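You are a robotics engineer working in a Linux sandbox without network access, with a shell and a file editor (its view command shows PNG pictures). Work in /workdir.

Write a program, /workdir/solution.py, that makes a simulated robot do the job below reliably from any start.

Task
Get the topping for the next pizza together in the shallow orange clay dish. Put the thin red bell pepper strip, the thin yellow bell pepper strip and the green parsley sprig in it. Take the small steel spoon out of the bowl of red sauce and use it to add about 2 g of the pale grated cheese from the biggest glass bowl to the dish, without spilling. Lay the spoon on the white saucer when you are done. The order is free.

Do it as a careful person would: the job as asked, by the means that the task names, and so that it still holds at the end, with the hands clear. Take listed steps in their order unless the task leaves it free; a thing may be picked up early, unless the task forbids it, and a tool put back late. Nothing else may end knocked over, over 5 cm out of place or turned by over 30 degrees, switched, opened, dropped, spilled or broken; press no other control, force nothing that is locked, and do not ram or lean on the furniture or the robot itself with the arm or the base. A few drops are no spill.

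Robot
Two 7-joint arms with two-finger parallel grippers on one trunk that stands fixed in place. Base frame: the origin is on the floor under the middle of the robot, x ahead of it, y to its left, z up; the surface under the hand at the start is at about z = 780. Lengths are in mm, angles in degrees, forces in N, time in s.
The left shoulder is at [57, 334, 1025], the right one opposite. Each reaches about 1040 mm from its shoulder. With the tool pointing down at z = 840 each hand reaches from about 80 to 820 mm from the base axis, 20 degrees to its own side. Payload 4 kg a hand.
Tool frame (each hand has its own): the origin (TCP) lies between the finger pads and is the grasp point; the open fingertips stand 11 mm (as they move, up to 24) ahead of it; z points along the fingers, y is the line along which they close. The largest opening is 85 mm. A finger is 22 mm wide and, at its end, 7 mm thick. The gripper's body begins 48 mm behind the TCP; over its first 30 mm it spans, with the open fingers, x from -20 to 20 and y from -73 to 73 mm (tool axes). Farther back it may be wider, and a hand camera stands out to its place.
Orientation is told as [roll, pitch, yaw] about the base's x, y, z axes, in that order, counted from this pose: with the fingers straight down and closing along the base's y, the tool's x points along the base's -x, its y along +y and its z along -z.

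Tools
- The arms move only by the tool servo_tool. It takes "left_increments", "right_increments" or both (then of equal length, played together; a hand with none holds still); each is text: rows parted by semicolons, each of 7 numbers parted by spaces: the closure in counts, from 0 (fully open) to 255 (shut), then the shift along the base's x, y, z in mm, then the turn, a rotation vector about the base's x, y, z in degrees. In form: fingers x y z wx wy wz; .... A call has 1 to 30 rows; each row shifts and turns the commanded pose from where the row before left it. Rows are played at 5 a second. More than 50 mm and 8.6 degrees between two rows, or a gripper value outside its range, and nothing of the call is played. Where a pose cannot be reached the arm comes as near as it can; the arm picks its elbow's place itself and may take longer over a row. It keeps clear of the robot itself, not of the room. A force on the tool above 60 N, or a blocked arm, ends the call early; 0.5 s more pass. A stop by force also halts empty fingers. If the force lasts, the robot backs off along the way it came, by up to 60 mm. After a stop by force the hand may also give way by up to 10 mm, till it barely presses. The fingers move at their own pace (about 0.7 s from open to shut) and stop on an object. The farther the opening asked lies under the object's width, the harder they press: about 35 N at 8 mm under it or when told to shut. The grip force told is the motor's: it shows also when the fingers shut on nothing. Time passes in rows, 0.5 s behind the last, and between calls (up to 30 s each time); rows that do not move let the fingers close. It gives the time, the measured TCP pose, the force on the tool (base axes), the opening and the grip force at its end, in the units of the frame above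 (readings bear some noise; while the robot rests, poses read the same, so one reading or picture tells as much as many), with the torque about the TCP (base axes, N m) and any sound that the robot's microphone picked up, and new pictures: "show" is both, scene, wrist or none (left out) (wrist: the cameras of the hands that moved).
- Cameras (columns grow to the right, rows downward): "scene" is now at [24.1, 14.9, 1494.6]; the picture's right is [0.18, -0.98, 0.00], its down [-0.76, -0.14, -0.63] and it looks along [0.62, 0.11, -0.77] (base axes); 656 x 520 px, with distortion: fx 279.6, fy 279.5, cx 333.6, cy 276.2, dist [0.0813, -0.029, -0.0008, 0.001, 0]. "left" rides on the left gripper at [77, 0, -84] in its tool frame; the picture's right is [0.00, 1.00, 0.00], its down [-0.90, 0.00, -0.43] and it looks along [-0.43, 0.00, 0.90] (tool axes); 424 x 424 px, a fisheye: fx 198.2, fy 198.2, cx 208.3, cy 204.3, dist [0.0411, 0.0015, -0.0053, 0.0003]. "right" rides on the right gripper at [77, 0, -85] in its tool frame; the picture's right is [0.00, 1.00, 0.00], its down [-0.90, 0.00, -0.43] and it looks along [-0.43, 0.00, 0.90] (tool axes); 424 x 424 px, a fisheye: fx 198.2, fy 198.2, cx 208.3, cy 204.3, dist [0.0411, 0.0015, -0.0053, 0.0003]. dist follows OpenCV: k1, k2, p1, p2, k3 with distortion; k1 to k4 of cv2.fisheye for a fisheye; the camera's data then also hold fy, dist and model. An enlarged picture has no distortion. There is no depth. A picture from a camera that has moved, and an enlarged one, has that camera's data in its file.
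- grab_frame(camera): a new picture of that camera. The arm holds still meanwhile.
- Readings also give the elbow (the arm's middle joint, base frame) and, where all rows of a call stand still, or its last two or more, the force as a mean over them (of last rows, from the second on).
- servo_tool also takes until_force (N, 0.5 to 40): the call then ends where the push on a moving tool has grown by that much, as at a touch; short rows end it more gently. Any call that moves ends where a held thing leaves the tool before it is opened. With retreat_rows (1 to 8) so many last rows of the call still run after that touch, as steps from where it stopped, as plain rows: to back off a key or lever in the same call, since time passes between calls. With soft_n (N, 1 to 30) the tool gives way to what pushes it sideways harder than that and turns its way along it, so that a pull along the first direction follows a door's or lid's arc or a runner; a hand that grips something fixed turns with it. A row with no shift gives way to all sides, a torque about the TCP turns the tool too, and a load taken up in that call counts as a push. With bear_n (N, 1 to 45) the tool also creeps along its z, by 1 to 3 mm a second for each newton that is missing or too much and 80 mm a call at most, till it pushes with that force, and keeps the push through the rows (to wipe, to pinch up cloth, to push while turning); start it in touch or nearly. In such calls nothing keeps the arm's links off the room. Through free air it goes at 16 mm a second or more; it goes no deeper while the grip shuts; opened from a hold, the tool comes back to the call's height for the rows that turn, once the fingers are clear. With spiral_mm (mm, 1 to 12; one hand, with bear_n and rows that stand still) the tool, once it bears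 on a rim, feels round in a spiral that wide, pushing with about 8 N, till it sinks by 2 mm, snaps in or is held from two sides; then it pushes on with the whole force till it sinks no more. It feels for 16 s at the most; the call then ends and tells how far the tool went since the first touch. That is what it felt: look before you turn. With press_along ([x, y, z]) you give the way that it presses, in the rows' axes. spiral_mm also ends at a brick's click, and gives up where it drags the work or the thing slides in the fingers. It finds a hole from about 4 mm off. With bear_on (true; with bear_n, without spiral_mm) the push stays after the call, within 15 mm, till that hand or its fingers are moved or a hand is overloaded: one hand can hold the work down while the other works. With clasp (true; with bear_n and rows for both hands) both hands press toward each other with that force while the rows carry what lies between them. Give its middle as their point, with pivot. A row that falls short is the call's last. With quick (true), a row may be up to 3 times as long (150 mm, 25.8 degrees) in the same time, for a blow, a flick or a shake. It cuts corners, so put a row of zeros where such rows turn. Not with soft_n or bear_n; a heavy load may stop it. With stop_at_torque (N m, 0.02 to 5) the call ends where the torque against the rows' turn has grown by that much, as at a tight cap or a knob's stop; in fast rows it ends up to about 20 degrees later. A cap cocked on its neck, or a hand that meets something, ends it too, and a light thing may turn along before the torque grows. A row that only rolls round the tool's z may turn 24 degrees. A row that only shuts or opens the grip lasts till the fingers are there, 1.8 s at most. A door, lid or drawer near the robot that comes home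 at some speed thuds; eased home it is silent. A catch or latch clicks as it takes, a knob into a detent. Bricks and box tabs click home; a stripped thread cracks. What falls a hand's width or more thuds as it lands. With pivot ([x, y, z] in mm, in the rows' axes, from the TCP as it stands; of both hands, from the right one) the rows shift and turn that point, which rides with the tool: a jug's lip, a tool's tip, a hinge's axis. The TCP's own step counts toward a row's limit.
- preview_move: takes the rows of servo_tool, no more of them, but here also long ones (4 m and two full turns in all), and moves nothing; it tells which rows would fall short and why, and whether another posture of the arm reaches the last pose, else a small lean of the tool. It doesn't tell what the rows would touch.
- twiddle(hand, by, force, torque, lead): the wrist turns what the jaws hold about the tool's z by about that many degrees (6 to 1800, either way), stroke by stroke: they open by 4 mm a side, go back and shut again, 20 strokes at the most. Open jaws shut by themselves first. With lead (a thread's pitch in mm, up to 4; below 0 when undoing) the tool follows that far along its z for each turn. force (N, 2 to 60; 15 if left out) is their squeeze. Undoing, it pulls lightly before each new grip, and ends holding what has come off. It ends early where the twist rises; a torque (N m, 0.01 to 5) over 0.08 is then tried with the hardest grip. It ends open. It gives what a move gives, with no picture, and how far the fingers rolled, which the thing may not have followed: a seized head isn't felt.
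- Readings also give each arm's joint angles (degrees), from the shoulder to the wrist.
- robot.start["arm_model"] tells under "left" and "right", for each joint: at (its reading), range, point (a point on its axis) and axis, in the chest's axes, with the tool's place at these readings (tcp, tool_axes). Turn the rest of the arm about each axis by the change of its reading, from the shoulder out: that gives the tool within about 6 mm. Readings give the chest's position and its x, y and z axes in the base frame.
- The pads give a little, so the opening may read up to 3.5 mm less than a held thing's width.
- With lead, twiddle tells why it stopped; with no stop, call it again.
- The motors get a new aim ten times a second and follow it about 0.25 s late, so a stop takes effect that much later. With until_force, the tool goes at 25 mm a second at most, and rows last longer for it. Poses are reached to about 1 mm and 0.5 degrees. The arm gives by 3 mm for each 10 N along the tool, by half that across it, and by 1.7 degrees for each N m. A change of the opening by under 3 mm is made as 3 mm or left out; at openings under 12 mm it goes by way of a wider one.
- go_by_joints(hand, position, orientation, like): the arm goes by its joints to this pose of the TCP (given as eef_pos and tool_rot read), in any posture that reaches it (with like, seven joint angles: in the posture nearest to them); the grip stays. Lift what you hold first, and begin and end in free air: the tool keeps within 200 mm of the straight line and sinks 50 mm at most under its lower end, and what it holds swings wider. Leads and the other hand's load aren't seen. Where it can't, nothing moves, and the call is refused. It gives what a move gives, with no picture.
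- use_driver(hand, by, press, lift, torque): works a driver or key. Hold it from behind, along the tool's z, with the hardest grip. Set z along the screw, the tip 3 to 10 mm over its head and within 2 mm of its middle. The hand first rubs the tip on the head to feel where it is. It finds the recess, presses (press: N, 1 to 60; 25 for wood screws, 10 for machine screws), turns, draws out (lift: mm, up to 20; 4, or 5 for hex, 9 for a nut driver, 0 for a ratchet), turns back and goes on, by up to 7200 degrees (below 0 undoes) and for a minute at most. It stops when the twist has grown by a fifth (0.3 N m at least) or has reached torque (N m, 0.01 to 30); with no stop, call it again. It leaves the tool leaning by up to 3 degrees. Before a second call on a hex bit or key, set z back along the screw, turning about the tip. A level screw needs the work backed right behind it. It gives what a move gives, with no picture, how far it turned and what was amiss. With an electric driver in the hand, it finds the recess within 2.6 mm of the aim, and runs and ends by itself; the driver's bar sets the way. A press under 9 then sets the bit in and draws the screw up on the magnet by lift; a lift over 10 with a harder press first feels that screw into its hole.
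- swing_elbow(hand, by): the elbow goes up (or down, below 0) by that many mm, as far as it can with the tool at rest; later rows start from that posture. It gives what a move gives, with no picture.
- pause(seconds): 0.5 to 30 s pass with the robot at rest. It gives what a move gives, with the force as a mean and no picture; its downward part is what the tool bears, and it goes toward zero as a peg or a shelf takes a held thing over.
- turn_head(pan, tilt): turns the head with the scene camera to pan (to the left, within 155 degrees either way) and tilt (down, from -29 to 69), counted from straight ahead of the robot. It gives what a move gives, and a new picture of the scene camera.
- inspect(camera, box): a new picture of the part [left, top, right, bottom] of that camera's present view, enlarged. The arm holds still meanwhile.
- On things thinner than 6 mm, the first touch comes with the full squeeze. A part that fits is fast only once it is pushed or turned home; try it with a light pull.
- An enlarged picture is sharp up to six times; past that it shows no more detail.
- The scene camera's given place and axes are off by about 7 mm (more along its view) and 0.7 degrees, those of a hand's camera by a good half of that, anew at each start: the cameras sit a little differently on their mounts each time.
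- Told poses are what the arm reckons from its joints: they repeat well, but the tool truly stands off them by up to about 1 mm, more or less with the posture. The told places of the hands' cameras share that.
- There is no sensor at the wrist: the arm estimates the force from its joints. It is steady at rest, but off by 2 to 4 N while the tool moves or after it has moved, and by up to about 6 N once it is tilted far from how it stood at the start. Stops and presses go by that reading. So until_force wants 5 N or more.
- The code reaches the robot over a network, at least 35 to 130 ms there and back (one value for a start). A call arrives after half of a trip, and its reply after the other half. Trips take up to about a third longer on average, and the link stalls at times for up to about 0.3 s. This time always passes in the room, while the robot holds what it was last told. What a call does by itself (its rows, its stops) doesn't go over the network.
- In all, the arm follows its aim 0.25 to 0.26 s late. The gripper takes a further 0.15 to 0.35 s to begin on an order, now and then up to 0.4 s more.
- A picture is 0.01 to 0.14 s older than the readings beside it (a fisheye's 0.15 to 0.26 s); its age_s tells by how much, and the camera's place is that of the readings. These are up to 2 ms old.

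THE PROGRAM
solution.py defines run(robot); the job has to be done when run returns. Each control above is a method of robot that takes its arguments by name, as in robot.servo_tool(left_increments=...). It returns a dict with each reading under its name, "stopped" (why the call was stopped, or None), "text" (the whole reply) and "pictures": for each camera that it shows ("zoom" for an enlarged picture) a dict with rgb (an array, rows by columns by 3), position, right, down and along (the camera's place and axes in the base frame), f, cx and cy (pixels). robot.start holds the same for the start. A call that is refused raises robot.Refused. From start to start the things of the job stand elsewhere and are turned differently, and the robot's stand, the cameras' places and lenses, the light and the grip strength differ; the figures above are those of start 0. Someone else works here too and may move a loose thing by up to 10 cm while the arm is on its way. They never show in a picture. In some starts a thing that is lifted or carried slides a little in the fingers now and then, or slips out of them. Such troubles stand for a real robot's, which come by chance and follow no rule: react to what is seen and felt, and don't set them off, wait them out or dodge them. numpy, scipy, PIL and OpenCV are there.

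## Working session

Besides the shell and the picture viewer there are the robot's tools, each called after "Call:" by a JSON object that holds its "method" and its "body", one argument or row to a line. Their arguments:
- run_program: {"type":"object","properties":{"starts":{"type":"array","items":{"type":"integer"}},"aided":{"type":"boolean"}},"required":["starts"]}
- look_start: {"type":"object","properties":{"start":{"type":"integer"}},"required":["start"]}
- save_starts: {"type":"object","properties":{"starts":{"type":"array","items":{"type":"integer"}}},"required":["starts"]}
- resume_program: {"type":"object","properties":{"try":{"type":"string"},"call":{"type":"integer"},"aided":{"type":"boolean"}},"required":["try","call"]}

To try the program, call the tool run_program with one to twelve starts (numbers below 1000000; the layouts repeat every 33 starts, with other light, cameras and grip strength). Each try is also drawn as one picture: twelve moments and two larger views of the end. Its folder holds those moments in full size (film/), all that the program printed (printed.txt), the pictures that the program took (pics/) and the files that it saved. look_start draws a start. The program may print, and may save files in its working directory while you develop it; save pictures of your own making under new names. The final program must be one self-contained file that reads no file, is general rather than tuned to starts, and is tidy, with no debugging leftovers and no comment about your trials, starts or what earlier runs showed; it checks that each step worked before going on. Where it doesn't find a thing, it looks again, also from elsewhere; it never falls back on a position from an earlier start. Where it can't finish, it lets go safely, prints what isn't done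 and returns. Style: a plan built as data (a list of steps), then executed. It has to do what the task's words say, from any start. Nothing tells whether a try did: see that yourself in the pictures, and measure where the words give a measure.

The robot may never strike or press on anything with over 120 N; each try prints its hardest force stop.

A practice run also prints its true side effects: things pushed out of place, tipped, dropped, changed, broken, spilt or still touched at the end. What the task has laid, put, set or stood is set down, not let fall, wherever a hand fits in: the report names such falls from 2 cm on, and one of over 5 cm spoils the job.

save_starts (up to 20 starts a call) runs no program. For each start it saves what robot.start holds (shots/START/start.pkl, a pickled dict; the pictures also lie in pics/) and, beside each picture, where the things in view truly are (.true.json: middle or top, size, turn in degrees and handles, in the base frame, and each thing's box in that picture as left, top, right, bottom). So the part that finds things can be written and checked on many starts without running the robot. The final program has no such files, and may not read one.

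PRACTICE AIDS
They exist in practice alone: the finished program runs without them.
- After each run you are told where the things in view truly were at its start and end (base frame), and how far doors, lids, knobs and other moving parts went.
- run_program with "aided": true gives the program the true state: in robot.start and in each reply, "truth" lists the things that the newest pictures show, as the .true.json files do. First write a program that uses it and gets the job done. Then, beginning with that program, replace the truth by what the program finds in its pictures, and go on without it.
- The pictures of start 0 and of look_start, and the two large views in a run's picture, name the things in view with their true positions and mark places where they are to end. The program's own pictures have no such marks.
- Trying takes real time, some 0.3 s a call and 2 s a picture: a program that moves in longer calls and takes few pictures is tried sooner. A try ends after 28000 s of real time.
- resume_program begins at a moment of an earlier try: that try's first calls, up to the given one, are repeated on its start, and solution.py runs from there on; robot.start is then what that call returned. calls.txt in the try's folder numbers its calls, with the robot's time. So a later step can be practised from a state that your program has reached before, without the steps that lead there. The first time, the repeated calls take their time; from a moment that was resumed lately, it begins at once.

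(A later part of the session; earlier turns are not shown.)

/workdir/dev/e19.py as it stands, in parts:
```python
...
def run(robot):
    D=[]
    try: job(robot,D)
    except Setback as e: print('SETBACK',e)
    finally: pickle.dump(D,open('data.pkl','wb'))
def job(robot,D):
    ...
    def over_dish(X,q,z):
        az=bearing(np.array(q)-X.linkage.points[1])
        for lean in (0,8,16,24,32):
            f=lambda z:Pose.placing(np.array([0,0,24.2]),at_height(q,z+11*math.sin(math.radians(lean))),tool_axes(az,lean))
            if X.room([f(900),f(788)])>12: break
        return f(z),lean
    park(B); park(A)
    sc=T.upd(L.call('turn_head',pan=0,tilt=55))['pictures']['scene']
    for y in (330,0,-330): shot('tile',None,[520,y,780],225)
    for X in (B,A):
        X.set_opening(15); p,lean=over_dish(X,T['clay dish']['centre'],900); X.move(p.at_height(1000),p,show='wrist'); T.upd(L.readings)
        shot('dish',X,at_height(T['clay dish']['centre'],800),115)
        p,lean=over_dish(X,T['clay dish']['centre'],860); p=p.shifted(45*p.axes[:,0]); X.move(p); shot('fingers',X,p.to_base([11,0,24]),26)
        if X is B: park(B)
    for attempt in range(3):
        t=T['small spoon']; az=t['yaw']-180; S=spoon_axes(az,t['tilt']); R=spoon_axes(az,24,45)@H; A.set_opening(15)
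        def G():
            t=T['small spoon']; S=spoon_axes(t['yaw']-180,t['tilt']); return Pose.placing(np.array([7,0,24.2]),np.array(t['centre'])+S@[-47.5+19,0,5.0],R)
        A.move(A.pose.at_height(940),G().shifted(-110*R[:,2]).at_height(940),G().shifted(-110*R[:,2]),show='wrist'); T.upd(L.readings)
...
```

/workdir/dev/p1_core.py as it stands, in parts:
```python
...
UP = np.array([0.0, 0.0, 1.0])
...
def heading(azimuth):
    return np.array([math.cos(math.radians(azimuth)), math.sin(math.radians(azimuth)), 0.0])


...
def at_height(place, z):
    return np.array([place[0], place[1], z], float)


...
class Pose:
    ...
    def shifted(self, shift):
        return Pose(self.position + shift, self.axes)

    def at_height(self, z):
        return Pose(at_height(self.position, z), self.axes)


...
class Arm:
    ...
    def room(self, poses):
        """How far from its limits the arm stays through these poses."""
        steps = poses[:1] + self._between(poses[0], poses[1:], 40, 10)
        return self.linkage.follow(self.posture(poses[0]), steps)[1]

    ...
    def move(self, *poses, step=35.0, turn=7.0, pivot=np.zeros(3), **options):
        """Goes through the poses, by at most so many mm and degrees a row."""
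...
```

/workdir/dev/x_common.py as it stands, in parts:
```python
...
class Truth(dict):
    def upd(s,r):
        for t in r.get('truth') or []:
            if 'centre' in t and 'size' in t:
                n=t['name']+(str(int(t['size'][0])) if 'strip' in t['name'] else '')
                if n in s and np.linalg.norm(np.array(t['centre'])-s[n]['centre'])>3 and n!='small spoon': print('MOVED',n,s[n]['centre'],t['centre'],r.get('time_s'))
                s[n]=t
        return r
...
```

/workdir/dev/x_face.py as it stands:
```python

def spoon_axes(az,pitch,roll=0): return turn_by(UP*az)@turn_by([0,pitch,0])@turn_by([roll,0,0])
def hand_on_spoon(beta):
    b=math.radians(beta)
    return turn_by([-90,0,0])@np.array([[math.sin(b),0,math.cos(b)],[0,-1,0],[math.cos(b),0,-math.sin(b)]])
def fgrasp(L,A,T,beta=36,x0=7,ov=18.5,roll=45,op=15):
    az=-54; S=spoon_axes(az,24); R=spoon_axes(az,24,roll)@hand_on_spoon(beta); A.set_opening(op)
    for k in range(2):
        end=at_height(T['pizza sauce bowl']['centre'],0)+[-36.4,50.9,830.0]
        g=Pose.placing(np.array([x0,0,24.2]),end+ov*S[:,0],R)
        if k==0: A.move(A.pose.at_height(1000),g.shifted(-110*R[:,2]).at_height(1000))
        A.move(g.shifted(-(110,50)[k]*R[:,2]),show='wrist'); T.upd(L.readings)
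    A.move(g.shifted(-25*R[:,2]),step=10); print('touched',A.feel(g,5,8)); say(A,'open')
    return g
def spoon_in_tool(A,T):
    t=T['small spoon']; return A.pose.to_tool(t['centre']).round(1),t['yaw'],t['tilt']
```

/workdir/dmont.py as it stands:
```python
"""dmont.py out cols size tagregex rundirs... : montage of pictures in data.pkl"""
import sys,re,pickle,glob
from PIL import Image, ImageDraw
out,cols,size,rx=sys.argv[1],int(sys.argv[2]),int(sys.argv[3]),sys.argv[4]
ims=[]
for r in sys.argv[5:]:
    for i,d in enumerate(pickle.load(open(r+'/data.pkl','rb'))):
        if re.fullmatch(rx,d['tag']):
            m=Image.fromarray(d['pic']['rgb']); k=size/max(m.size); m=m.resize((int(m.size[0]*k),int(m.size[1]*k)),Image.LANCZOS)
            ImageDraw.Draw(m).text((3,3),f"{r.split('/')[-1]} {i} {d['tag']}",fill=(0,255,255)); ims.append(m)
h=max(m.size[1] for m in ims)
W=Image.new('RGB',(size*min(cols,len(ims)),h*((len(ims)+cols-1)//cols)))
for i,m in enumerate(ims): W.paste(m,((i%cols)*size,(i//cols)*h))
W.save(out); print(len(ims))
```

View /tmp/m.png

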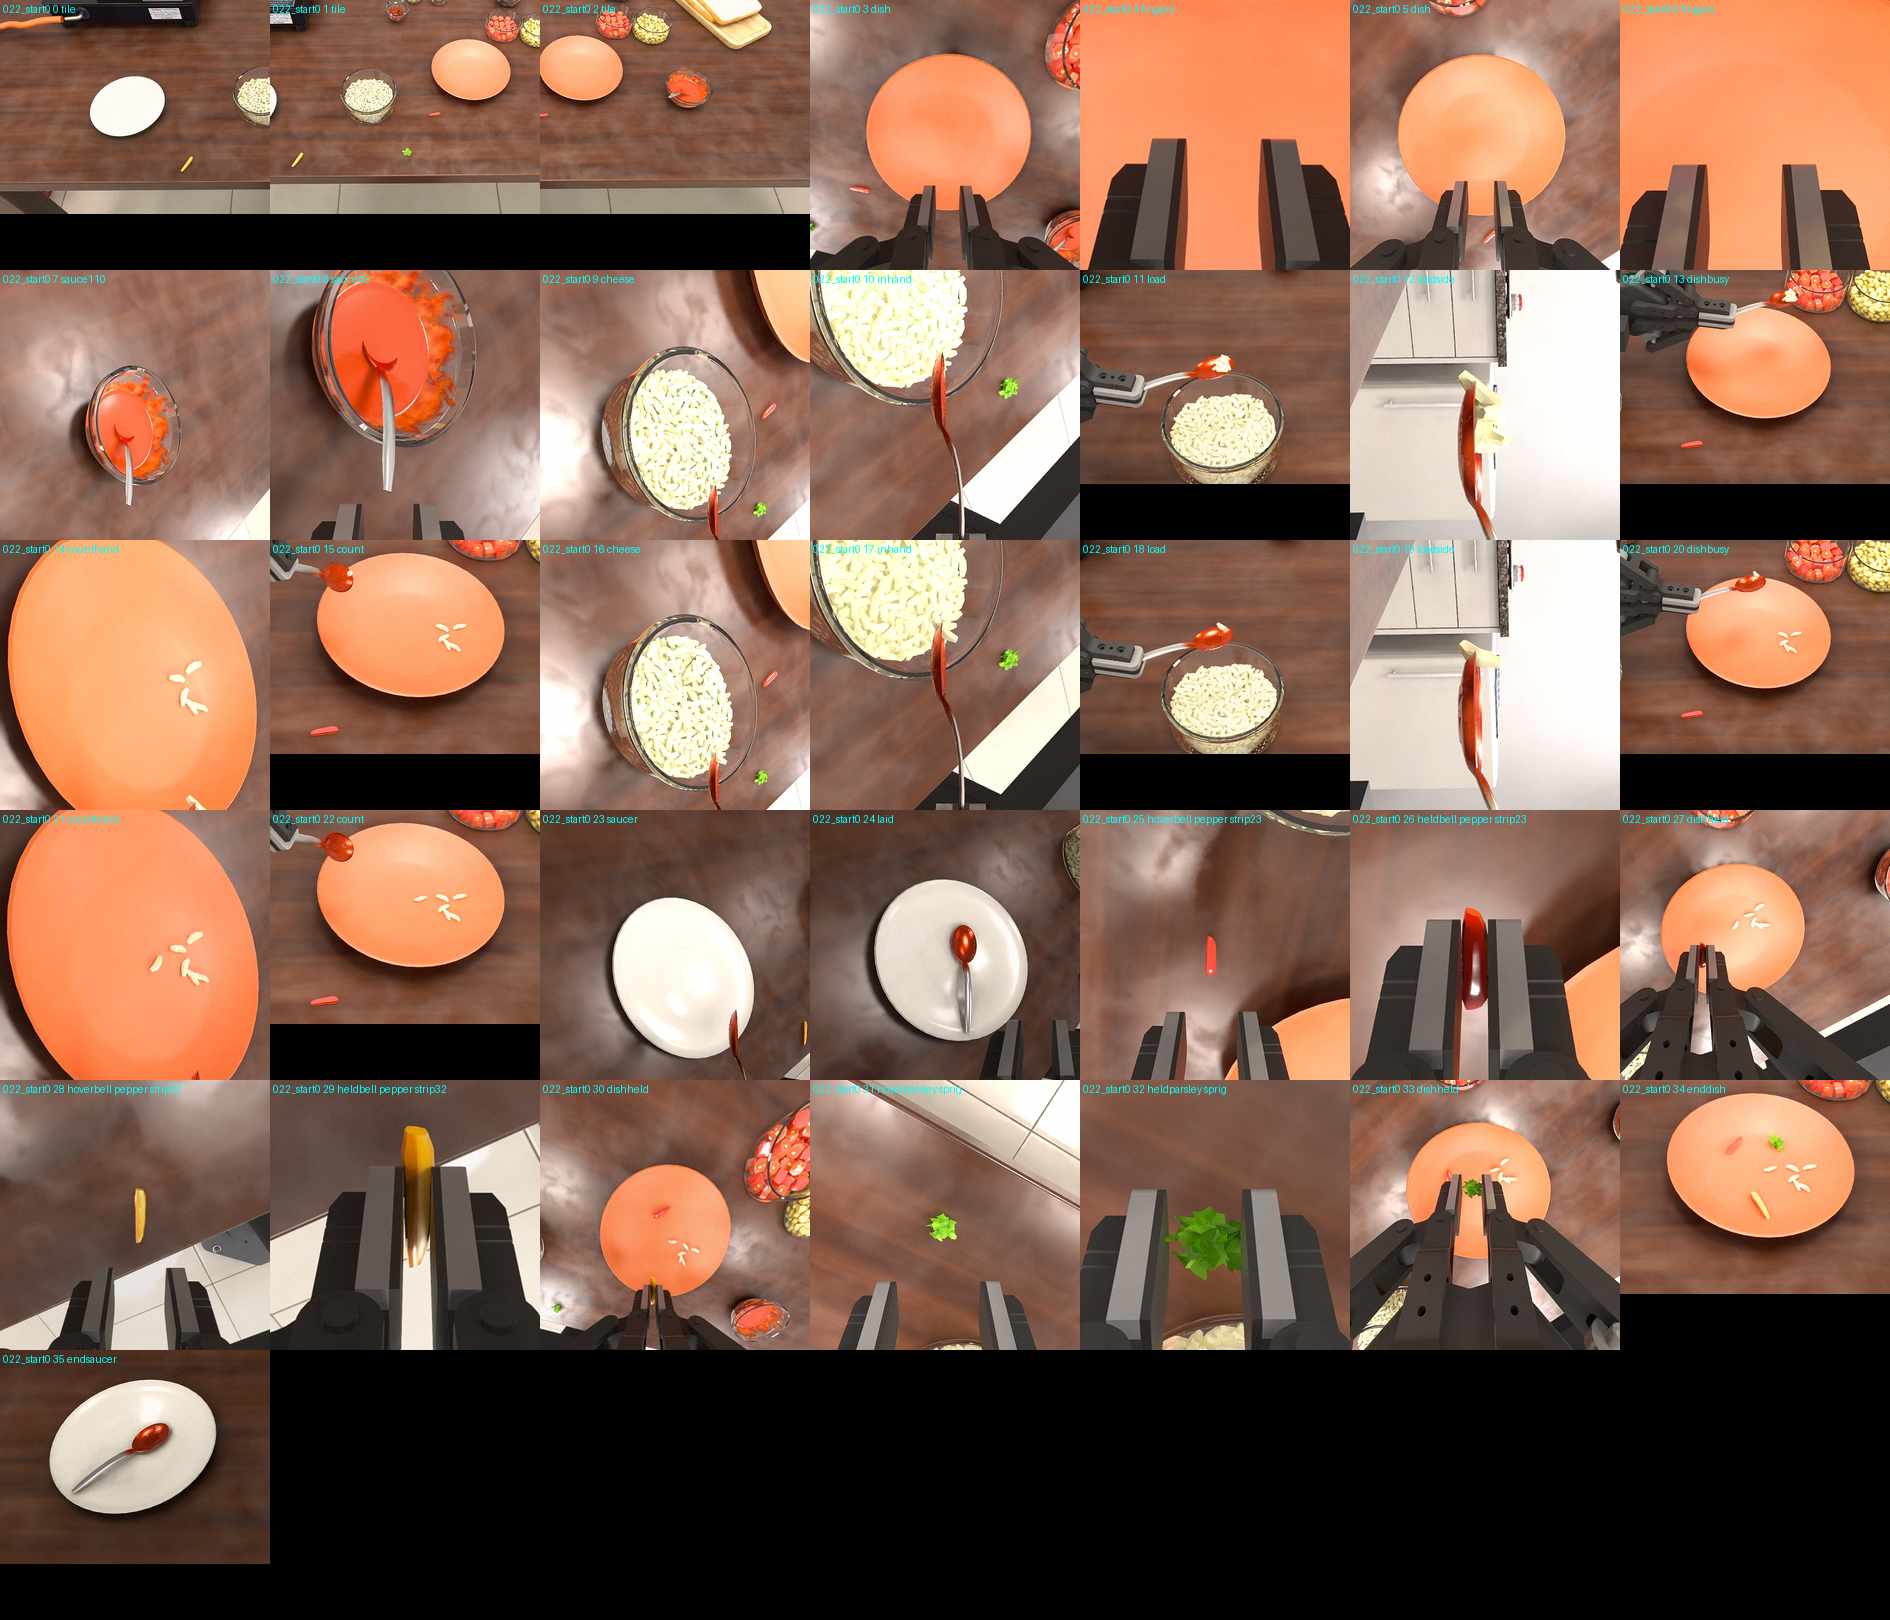

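```bash
cd /workdir && python3 - <<'EOF'
s=open('dev/e19.py').read()
s=s.replace("if X.room([f(900),f(788)])>12: break","if X.room([f(925),f(860).shifted(45*heading(az)),f(788)])>12: break")
s=s.replace("X.move(p.at_height(1000),p,show='wrist')","X.move(p.shifted(20*UP),p,show='wrist')")
s=s.replace("""    except Setback as e: print('SETBACK',e)""","""    except Setback as e: print('SETBACK',e); import traceback; print(traceback.format_exc()[-600:])""")
s=s.replace("if n in s and","if n in s and")
open('dev/e19.py','w').write(s)
s=open('dev/x_common.py').read()
s=s.replace("and n!='small spoon':","and n!='small spoon' and max(t['centre'][2],s[n]['centre'][2])<t['foot_top_z'][1]+1 and abs(t['centre'][2]-s[n]['centre'][2])<2:")
open('dev/x_common.py','w').write(s)
EOF
cat dev/p1_core.py dev/x_common.py dev/x_face.py dev/e19.py > solution.py
```

```text
(no output)
```

Call:
{"method": "run_program", "body": {
  "starts": [9,2,3,5,7,8],
  "aided": true
}}

```text
start 9: the program ran to its end; ended at 334 s after 190 calls; force stops 0; side effects: pepper strip was dropped, not set down; bell pepper strip was let fall 7 cm into its place; picture: runs/023_start9/film.png
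truly, at the start (base frame, mm): bell pepper strip middle [416.0, 318.0, 782.0], turned 20.0 degrees; clay dish middle [640.0, -40.0, 793.0], turned -90.0 degrees; parsley sprig middle [632.0, 78.0, 784.0], turned 127.0 degrees; small spoon middle [568.0, -224.0, 806.0], turned 126.0 degrees; grated cheese bowl middle [607.0, 231.0, 807.0], turned -141.0 degrees; saucer top [543.0, 392.0, 784.0], turned 3.0 degrees; saucer middle [543.0, 392.0, 788.0], turned 3.0 degrees; pizza sauce bowl middle [580.0, -240.0, 799.0], turned 90.0 degrees; sweetcorn bowl middle [755.0, -206.0, 799.0], turned -90.0 degrees; diced tomato bowl middle [771.0, -128.0, 799.0], turned -90.0 degrees
truly, at the end (base frame, mm): 
lifted 2.7 [24.4 -5.9 46.6] 127.0 49
scoop 815 2.7
scoop 809 2.4
bell pepper strip23 right dv0 room56 clear9 z804.6 w5.4 f9.8 -> w5.4 f9.7 lean8 touchFalse w5.4 r 39.0
bell pepper strip32 left dv0 room24 clear58 z804.5 w5.4 f7.7 -> w5.4 f7.8 SLIP 158.6 [ 145. -279.   76.] the left arm was stopped in row 15 (left hand): the held thing left the tool; the commanded pose is now the measured one
[416.0, 318.0, 782.0] 0
bell pepper strip32 left dv0 room24 clear58 z804.4 w4.1 f0.1 -> w4.1 f0.0 lean0 touchFalse w4.1 r 422.0
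bell pepper strip32 left dv0 room24 clear58 z804.6 w4.1 f0.0 -> w4.1 f0.1 lean0 touchFalse w4.1 r 422.0
parsley sprig left dv-60 room55 clear13 z803.6 w15.6 f4.5 -> w15.6 f3.7 lean16 touchFalse w15.6 r 118.0
parsley sprig left dv-60 room55 clear13 z803.6 w13.6 f0.0 -> w13.6 f0.1 lean16 touchFalse w13.6 r 118.0
parsley sprig left dv-60 room55 clear13 z803.8 w13.6 f0.1 -> w13.6 f0.0 lean16 touchFalse w13.6 r 118.0

start 2: the program ran to its end; ended at 253 s after 147 calls; force stops 0; side effects: none; picture: runs/023_start2/film.png
truly, at the start (base frame, mm): bell pepper strip middle [546.0, 175.0, 782.0], turned -69.0 degrees; clay dish middle [576.0, -133.0, 793.0], turned 1.0 degrees; bell pepper strip middle [368.0, -265.0, 782.0], turned 72.0 degrees; parsley sprig middle [390.0, -73.0, 784.0], turned 133.0 degrees; small spoon middle [518.0, -324.0, 806.0], turned 126.0 degrees; grated cheese bowl middle [604.0, 85.0, 807.0], turned -84.0 degrees; saucer top [548.0, 376.0, 784.0], turned 111.0 degrees; pizza sauce bowl middle [530.0, -340.0, 799.0], turned 90.0 degrees; sweetcorn bowl middle [705.0, -306.0, 799.0], turned -90.0 degrees; diced tomato bowl middle [721.0, -228.0, 799.0], turned -90.0 degrees; saucer middle [548.0, 376.0, 788.0], turned 111.0 degrees
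truly, at the end (base frame, mm): bell pepper strip middle [531.0, -136.0, 789.0], turned -68.0 degrees; clay dish middle [575.0, -133.0, 793.0], turned 2.0 degrees; bell pepper strip middle [607.0, -113.0, 788.0], turned -39.0 degrees; parsley sprig middle [612.0, -152.0, 788.0], turned 52.0 degrees; small spoon middle [533.0, 378.0, 790.0], turned 159.0 degrees; grated cheese bowl middle [604.0, 85.0, 807.0], turned -84.0 degrees; saucer top [548.0, 376.0, 784.0], turned 111.0 degrees; saucer middle [548.0, 376.0, 788.0], turned 111.0 degrees; pizza sauce bowl middle [530.0, -340.0, 799.0], turned 90.0 degrees; bread slice middle [776.0, -476.0, 813.0]; sweetcorn bowl middle [705.0, -306.0, 799.0], turned -90.0 degrees
lifted 2.9 [23.6 -6.  46.7] 127.0 48
scoop 813 2.9
scoop 809 2.9
bell pepper strip23 left dv0 room45 clear74 z804.8 w6.1 f6.8 -> w5.6 f7.3 SLIP 123.8 [53. 34. 68.] the left arm was stopped in row 4 (left hand): the held thing left the tool; the commanded pose is now the measured one
MOVED bell pepper strip23 [368.0, -265.0, 782.0] [398.0, -253.0, 783.0] 125.1
[398.0, -253.0, 783.0] 90
bell pepper strip23 left dv0 room44 clear55 z805.0 w4.5 f5.5 -> w4.5 f5.4 lean8 touchFalse w4.5 r 38.0
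bell pepper strip32 left dv0 room46 clear35 z804.6 w5.6 f7.2 -> w5.6 f6.7 SLIP 180.9 [ -3. -95.  69.] the left arm was stopped in row 5 (left hand): the held thing left the tool; the commanded pose is now the measured one
MOVED bell pepper strip32 [546.0, 175.0, 782.0] [538.0, 126.0, 782.0] 182.3
[538.0, 126.0, 782.0] 0
bell pepper strip32 left dv0 room47 clear12 z804.6 w6.1 f7.2 -> w5.6 f7.2 lean8 touchFalse w5.6 r 42.0
parsley sprig left dv-90 room48 clear45 z803.7 w15.7 f4.3 -> w15.7 f4.7 lean16 touchFalse w15.7 r 42.0

start 3: the program ran to its end; ended at 224 s after 145 calls; force stops 0; side effects: none; picture: runs/023_start3/film.png
truly, at the start (base frame, mm): bell pepper strip middle [384.0, -79.0, 782.0], turned -46.0 degrees; clay dish middle [540.0, -140.0, 793.0], turned -90.0 degrees; bell pepper strip middle [390.0, -300.0, 782.0], turned -91.0 degrees; parsley sprig middle [409.0, -398.0, 784.0], turned 177.0 degrees; small spoon middle [468.0, -324.0, 806.0], turned 126.0 degrees; grated cheese bowl middle [462.0, 107.0, 807.0], turned -136.0 degrees; saucer top [502.0, 292.0, 784.0], turned -155.0 degrees; pizza sauce bowl middle [480.0, -340.0, 799.0], turned 90.0 degrees; sweetcorn bowl middle [655.0, -306.0, 799.0], turned -90.0 degrees; diced tomato bowl middle [671.0, -228.0, 799.0], turned -90.0 degrees; saucer middle [502.0, 292.0, 788.0], turned -155.0 degrees; bread slice middle [726.0, -476.0, 813.0]; olive bowl middle [778.0, -255.0, 803.0], turned -90.0 degrees; chilli flake bowl middle [723.0, 18.0, 795.0], turned -90.0 degrees; bread slice middle [744.0, -458.0, 800.0]; serving board middle [764.0, -444.0, 788.0], turned -61.0 degrees
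truly, at the end (base frame, mm): bell pepper strip middle [504.0, -141.0, 787.0], turned -49.0 degrees; clay dish middle [542.0, -143.0, 793.0], turned -92.0 degrees; bell pepper strip middle [574.0, -125.0, 787.0], turned -159.0 degrees; parsley sprig middle [572.0, -160.0, 788.0], turned 7.0 degrees; small spoon middle [491.0, 301.0, 791.0], turned 138.0 degrees; grated cheese bowl middle [462.0, 107.0, 807.0], turned -136.0 degrees; saucer top [502.0, 292.0, 784.0], turned -155.0 degrees; pizza sauce bowl middle [480.0, -340.0, 799.0], turned 90.0 degrees; saucer middle [502.0, 292.0, 788.0], turned -155.0 degrees; bread slice middle [726.0, -476.0, 813.0]; sweetcorn bowl middle [655.0, -306.0, 799.0], turned -90.0 degrees; bread slice middle [744.0, -458.0, 800.0]; serving board middle [764.0, -444.0, 788.0], turned -61.0 degrees; pan support middle [803.0, 366.0, 883.0], turned -90.0 degrees
lifted 2.8 [23.6 -5.4 47.1] 126.0 49
scoop 811 2.8
scoop 811 2.5
bell pepper strip23 right dv0 room19 clear16 z804.3 w5.6 f7.6 -> w5.6 f7.4 SLIP 117.2 [50. 49. 68.] the right arm was stopped in row 4 (right hand): the held thing left the tool; the commanded pose is now the measured one
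MOVED bell pepper strip23 [390.0, -300.0, 782.0] [407.0, -282.0, 782.0] 118.5
[407.0, -282.0, 782.0] 0
bell pepper strip23 right dv0 room23 clear16 z804.3 w0.0 f0.0 SLIP 133.6 [ 0. -0. 22.] the right arm was stopped in row 3 (right hand): the held thing left the tool; the commanded pose is now the measured one
[407.0, -282.0, 782.0] 0
bell pepper strip23 right dv0 room23 clear16 z804.5 w5.6 f7.5 -> w5.6 f7.8 lean0 touchFalse w5.6 r 37.0
bell pepper strip32 left dv0 room47 clear51 z803.9 w5.6 f8.0 -> w5.6 f7.6 lean0 touchFalse w5.6 r 38.0
MOVED clay dish [539.0, -140.0, 793.0] [542.0, -143.0, 793.0] 219.5
MOVED bell pepper strip23 [571.0, -122.0, 787.0] [574.0, -125.0, 787.0] 219.5
parsley sprig right dv0 room24 clear16 z803.5 w17.1 f12.0 -> w17.1 f12.1 lean0 touchFalse w17.1 r 39.0

start 5: the program ran to its end; ended at 207 s after 121 calls; force stops 0; side effects: none; picture: runs/023_start5/film.png
truly, at the start (base frame, mm): clay dish middle [528.0, -110.0, 793.0], turned -91.0 degrees; bell pepper strip middle [363.0, -85.0, 782.0], turned 178.0 degrees; parsley sprig middle [320.0, -266.0, 784.0], turned -150.0 degrees; small spoon middle [468.0, -274.0, 806.0], turned 126.0 degrees; grated cheese bowl middle [546.0, 86.0, 807.0], turned 39.0 degrees; saucer top [408.0, 289.0, 784.0], turned 77.0 degrees; pizza sauce bowl middle [480.0, -290.0, 799.0], turned 90.0 degrees; sweetcorn bowl middle [655.0, -256.0, 799.0], turned -90.0 degrees; diced tomato bowl middle [671.0, -178.0, 799.0], turned -90.0 degrees; saucer middle [408.0, 289.0, 788.0], turned 77.0 degrees; bread slice middle [726.0, -426.0, 813.0]; olive bowl middle [778.0, -205.0, 803.0], turned -90.0 degrees; bread slice middle [744.0, -408.0, 800.0]; serving board middle [764.0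, -394.0, 788.0], turned -61.0 degrees; chilli flake bowl middle [723.0, 68.0, 795.0], turned -90.0 degrees
truly, at the end (base frame, mm): bell pepper strip middle [489.0, -113.0, 787.0], turned -46.0 degrees; clay dish middle [526.0, -111.0, 793.0], turned -90.0 degrees; bell pepper strip middle [558.0, -92.0, 787.0], turned -39.0 degrees; parsley sprig middle [556.0, -128.0, 788.0], turned -136.0 degrees; small spoon middle [396.0, 299.0, 791.0], turned 131.0 degrees; grated cheese bowl middle [546.0, 86.0, 807.0], turned 39.0 degrees; saucer top [408.0, 289.0, 784.0], turned 77.0 degrees; pizza sauce bowl middle [480.0, -291.0, 799.0], turned 89.0 degrees; saucer middle [408.0, 289.0, 788.0], turned 77.0 degrees; bread slice middle [726.0, -426.0, 813.0]; bread slice middle [744.0, -408.0, 800.0]; serving board middle [764.0, -394.0, 788.0], turned -61.0 degrees; pan support middle [803.0, 416.0, 883.0], turned -90.0 degrees; sweetcorn bowl middle [655.0, -256.0, 799.0], turned -90.0 degrees; frying pan middle [864.0, 476.0, 929.0], turned 46.0 degrees
lifted 2.8 [21.3 -3.6 48.5] 127.0 49
scoop 811 2.8
scoop 815 2.8
bell pepper strip23 left dv0 room49 clear66 z803.8 w6.0 f5.0 -> w6.0 f4.7 lean0 touchFalse w6.0 r 37.0
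bell pepper strip32 left dv30 room46 clear12 z804.4 w6.0 f4.8 -> w6.0 f4.8 lean0 touchFalse w6.0 r 39.0
parsley sprig left dv-90 room50 clear60 z803.3 w16.0 f4.3 -> w15.6 f4.4 lean8 touchFalse w15.6 r 34.0

start 7: the program ran to its end; ended at 201 s after 121 calls; force stops 0; side effects: none; picture: runs/023_start7/film.png
truly, at the start (base frame, mm): clay dish middle [640.0, -40.0, 793.0], turned -90.0 degrees; small spoon middle [568.0, -224.0, 806.0], turned 126.0 degrees; grated cheese bowl middle [667.0, 147.0, 807.0], turned -51.0 degrees; saucer top [473.0, 367.0, 784.0], turned 12.0 degrees; saucer middle [473.0, 367.0, 788.0], turned 12.0 degrees; pizza sauce bowl middle [580.0, -240.0, 799.0], turned 90.0 degrees
truly, at the end (base frame, mm): bell pepper strip middle [601.0, -40.0, 787.0], turned -34.0 degrees; clay dish middle [639.0, -41.0, 793.0], turned -89.0 degrees; bell pepper strip middle [671.0, -21.0, 787.0], turned -31.0 degrees; parsley sprig middle [671.0, -65.0, 788.0], turned 67.0 degrees; small spoon middle [459.0, 373.0, 791.0], turned 148.0 degrees; grated cheese bowl middle [667.0, 147.0, 807.0], turned -51.0 degrees; saucer top [473.0, 367.0, 784.0], turned 12.0 degrees; saucer middle [473.0, 367.0, 788.0], turned 12.0 degrees; pizza sauce bowl middle [580.0, -240.0, 799.0], turned 90.0 degrees
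lifted 2.8 [22.7 -4.2 47.1] 126.0 49
scoop 813 2.8
scoop 813 2.8
MOVED cheese shred [959.0, -33.0, 798.0] [1025.0, 95.0, 798.0] 133.7
bell pepper strip23 left dv0 room40 clear92 z804.1 w5.6 f8.2 -> w5.6 f8.1 lean8 touchFalse w5.6 r 37.0
bell pepper strip32 left dv0 room52 clear38 z804.1 w5.6 f7.7 -> w5.6 f8.4 lean0 touchFalse w5.6 r 39.0
parsley sprig right dv-30 room46 clear15 z803.5 w16.1 f5.0 -> w15.2 f2.5 lean8 touchFalse w15.2 r 40.0

start 8: the program ran to its end; ended at 219 s after 139 calls; force stops 0; side effects: none; picture: runs/023_start8/film.png
truly, at the start (base frame, mm): bell pepper strip middle [462.0, 123.0, 782.0], turned -152.0 degrees; clay dish middle [496.0, -144.0, 793.0], turned 6.0 degrees; parsley sprig middle [363.0, -53.0, 784.0], turned 71.0 degrees; small spoon middle [518.0, -324.0, 806.0], turned 126.0 degrees; grated cheese bowl middle [575.0, 112.0, 807.0], turned -38.0 degrees; saucer top [532.0, 389.0, 784.0], turned 142.0 degrees; pizza sauce bowl middle [530.0, -340.0, 799.0], turned 90.0 degrees; sweetcorn bowl middle [705.0, -306.0, 799.0], turned -90.0 degrees; diced tomato bowl middle [721.0, -228.0, 799.0], turned -90.0 degrees; saucer middle [532.0, 389.0, 788.0], turned 142.0 degrees; olive bowl middle [828.0, -255.0, 803.0], turned -90.0 degrees; bread slice middle [776.0, -476.0, 813.0]; chilli flake bowl middle [773.0, 18.0, 795.0], turned -90.0 degrees; bread slice middle [794.0, -458.0, 800.0]; serving board middle [814.0, -444.0, 788.0], turned -61.0 degrees
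truly, at the end (base frame, mm): bell pepper strip middle [454.0, -146.0, 787.0], turned -50.0 degrees; clay dish middle [491.0, -145.0, 793.0], turned 8.0 degrees; bell pepper strip middle [525.0, -126.0, 787.0], turned 26.0 degrees; parsley sprig middle [525.0, -166.0, 788.0], turned 42.0 degrees; small spoon middle [517.0, 394.0, 791.0], turned 151.0 degrees; grated cheese bowl middle [575.0, 112.0, 807.0], turned -38.0 degrees; saucer top [532.0, 389.0, 784.0], turned 142.0 degrees; saucer middle [532.0, 389.0, 788.0], turned 142.0 degrees; pizza sauce bowl middle [532.0, -343.0, 799.0], turned 91.0 degrees; bread slice middle [776.0, -476.0, 813.0]; sweetcorn bowl middle [705.0, -306.0, 799.0], turned -90.0 degrees
MOVED pizza sauce bowl [530.0, -340.0, 799.0] [532.0, -343.0, 799.0] 34.1
lifted 2.9 [23.8 -5.3 46.7] 127.0 48
scoop 815 2.9
scoop 815 2.9
bell pepper strip23 right dv0 room55 clear21 z804.0 w5.2 f37.2 -> w5.2 f38.2 lean0 touchFalse w5.2 r 38.0
MOVED bell pepper strip32 [462.0, 123.0, 782.0] [467.0, 114.0, 782.0] 142.7
bell pepper strip32 left dv0 room42 clear21 z804.4 w4.1 f0.0 -> w4.1 f0.0 lean0 touchFalse w4.1 r 260.0
bell pepper strip32 left dv0 room43 clear25 z804.2 w5.2 f37.0 -> w5.2 f36.8 lean0 touchFalse w5.2 r 40.0
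parsley sprig left dv-90 room43 clear49 z803.3 w15.7 f8.4 -> w15.7 f8.8 lean8 touchFalse w15.7 r 40.0
```

```bash
cd /workdir
awk '$2>128 && $2<160' runs/023_start8/calls.txt | tr '\n' ';'; echo; python3 - <<'EOF'
import pickle
for r in ('023_start8','023_start9'):
  for i,d in enumerate(pickle.load(open(f'/workdir/runs/{r}/data.pkl','rb'))):
    if d['tag'].startswith(('hover','held','dishheld','end')): print(r,i,d['tag'],d['truth'].get('bell pepper strip32',{}).get('centre'),d['width'])
EOF
python3 dmont.py /tmp/m.png 6 310 '(hover|held|end).*' runs/023_start8 runs/023_start9
```

```text
83 128.6 s servo_tool;84 128.7 s inspect;85 129.9 s servo_tool;86 131.1 s servo_tool;87 133.3 s servo_tool;88 134.0 s servo_tool;89 136.0 s servo_tool;90 137.1 s servo_tool;91 139.0 s servo_tool;92 139.1 s inspect;93 142.7 s servo_tool;94 142.7 s inspect;95 144.1 s servo_tool;96 146.5 s servo_tool;97 147.6 s servo_tool;98 148.6 s servo_tool;99 150.4 s servo_tool;100 155.5 s servo_tool;101 159.7 s servo_tool;102 159.8 s inspect;
023_start8 25 hoverbell pepper strip23 [462.0, 123.0, 782.0] 20.0
023_start8 26 heldbell pepper strip23 [462.0, 123.0, 782.0] 5.2
023_start8 27 dishheld [462.0, 123.0, 782.0] 5.2
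023_start8 28 hoverbell pepper strip32 [462.0, 123.0, 782.0] 20.0
023_start8 29 heldbell pepper strip32 [462.0, 123.0, 782.0] 4.1
023_start8 30 dishheld [467.0, 114.0, 782.0] 4.1
023_start8 31 hoverbell pepper strip32 [467.0, 114.0, 782.0] 20.0
023_start8 32 heldbell pepper strip32 [467.0, 114.0, 782.0] 5.2
023_start8 33 dishheld [456.0, -145.0, 860.0] 5.2
023_start8 34 hoverparsley sprig [454.0, -146.0, 787.0] 31.9
023_start8 35 heldparsley sprig [454.0, -146.0, 787.0] 15.7
023_start8 36 dishheld [454.0, -146.0, 787.0] 15.7
023_start8 37 enddish [454.0, -146.0, 787.0] None
023_start8 38 endsaucer [454.0, -146.0, 787.0] None
023_start9 25 hoverbell pepper strip23 [416.0, 318.0, 782.0] 19.7
023_start9 26 heldbell pepper strip23 [416.0, 318.0, 782.0] 5.4
023_start9 27 dishheld [416.0, 318.0, 782.0] 5.4
023_start9 28 hoverbell pepper strip32 [416.0, 318.0, 782.0] 20.1
023_start9 29 heldbell pepper strip32 [416.0, 318.0, 782.0] 5.4
023_start9 30 hoverbell pepper strip32 [416.0, 318.0, 782.0] 20.1
023_start9 31 heldbell pepper strip32 [416.0, 318.0, 782.0] 4.1
023_start9 32 dishheld [416.0, 318.0, 782.0] 4.1
023_start9 33 hoverbell pepper strip32 [416.0, 318.0, 782.0] 20.1
023_start9 34 heldbell pepper strip32 [416.0, 318.0, 782.0] 4.1
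023_start9 35 dishheld [416.0, 318.0, 782.0] 4.1
023_start9 36 hoverparsley sprig [416.0, 318.0, 782.0] 32.0
023_start9 37 heldparsley sprig [416.0, 318.0, 782.0] 15.6
023_start9 38 dishheld [416.0, 318.0, 782.0] 15.6
023_start9 39 hoverparsley sprig [416.0, 318.0, 782.0] 32.0
023_start9 40 heldparsley sprig [416.0, 318.0, 782.0] 13.6
023_start9 41 dishheld [416.0, 318.0, 782.0] 13.6
023_start9 42 hoverparsley sprig [416.0, 318.0, 782.0] 31.6
023_start9 43 heldparsley sprig [416.0, 318.0, 782.0] 13.6
023_start9 44 dishheld [416.0, 318.0, 782.0] 13.9
023_start9 45 enddish [416.0, 318.0, 782.0] None
023_start9 46 endsaucer [416.0, 318.0, 782.0] None
26
```

View /tmp/m.png

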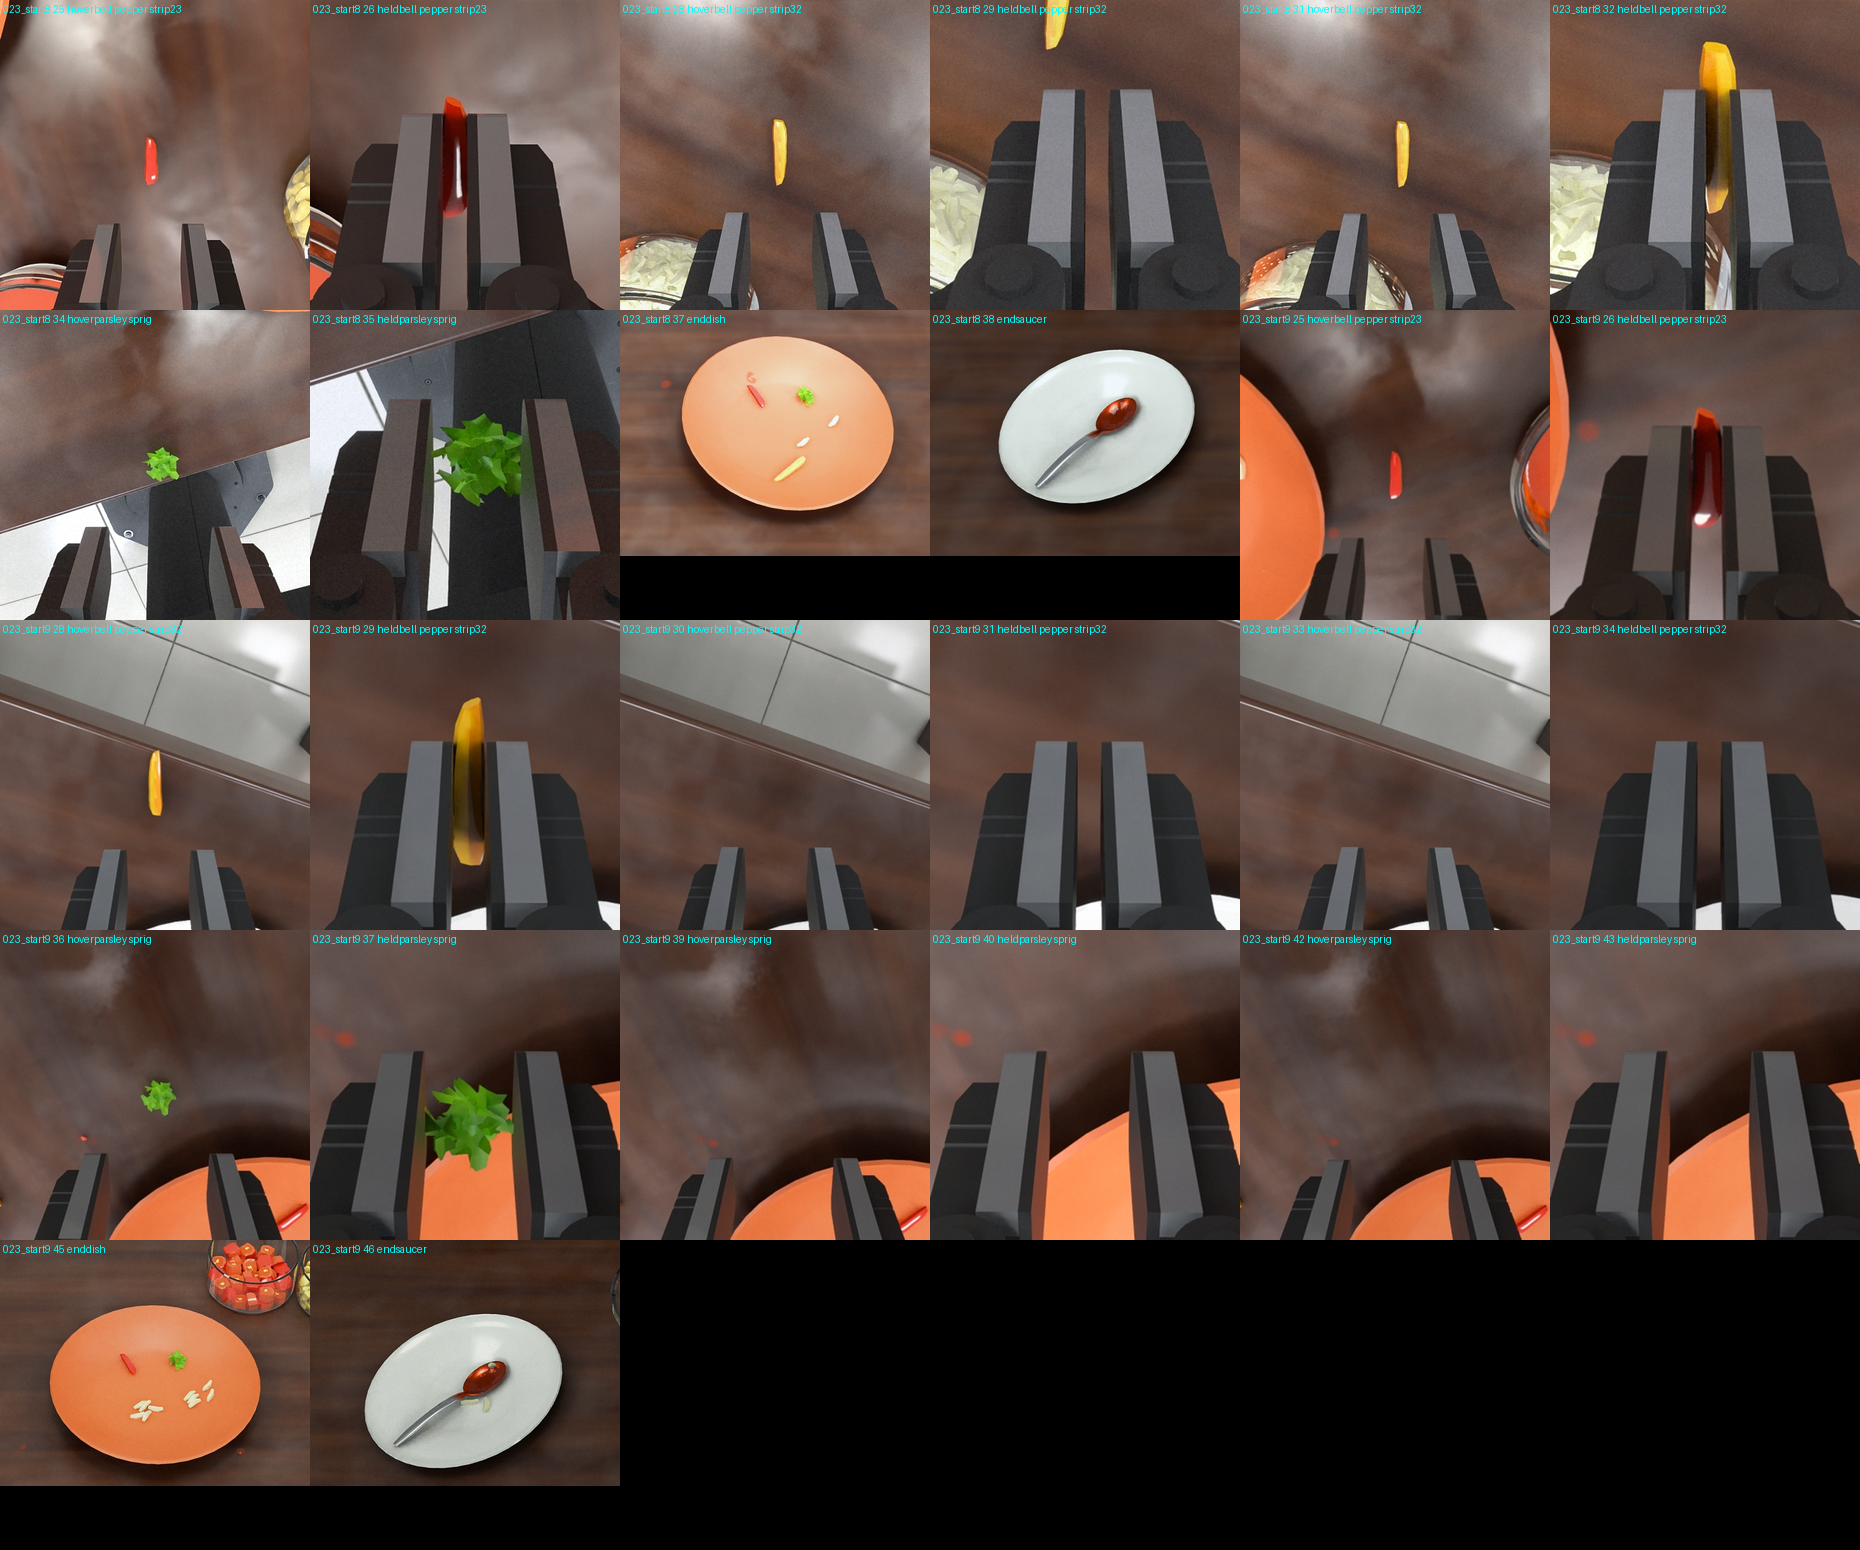

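```bash
cd /workdir && python3 dmont.py /tmp/m.png 4 480 'dishbusy' runs/023_start{9,2,3,5,7,8}; cat > /tmp/x.py <<'EOF'
import sys
from PIL import Image
EOF
ls runs/023_start9/film
```

```text
12
00_0s.png
01_21s.png
02_38s.png
03_64s.png
04_82s.png
05_108s.png
06_122s.png
07_159s.png
08_187s.png
09_240s.png
10_286s.png
11_334s.png
```

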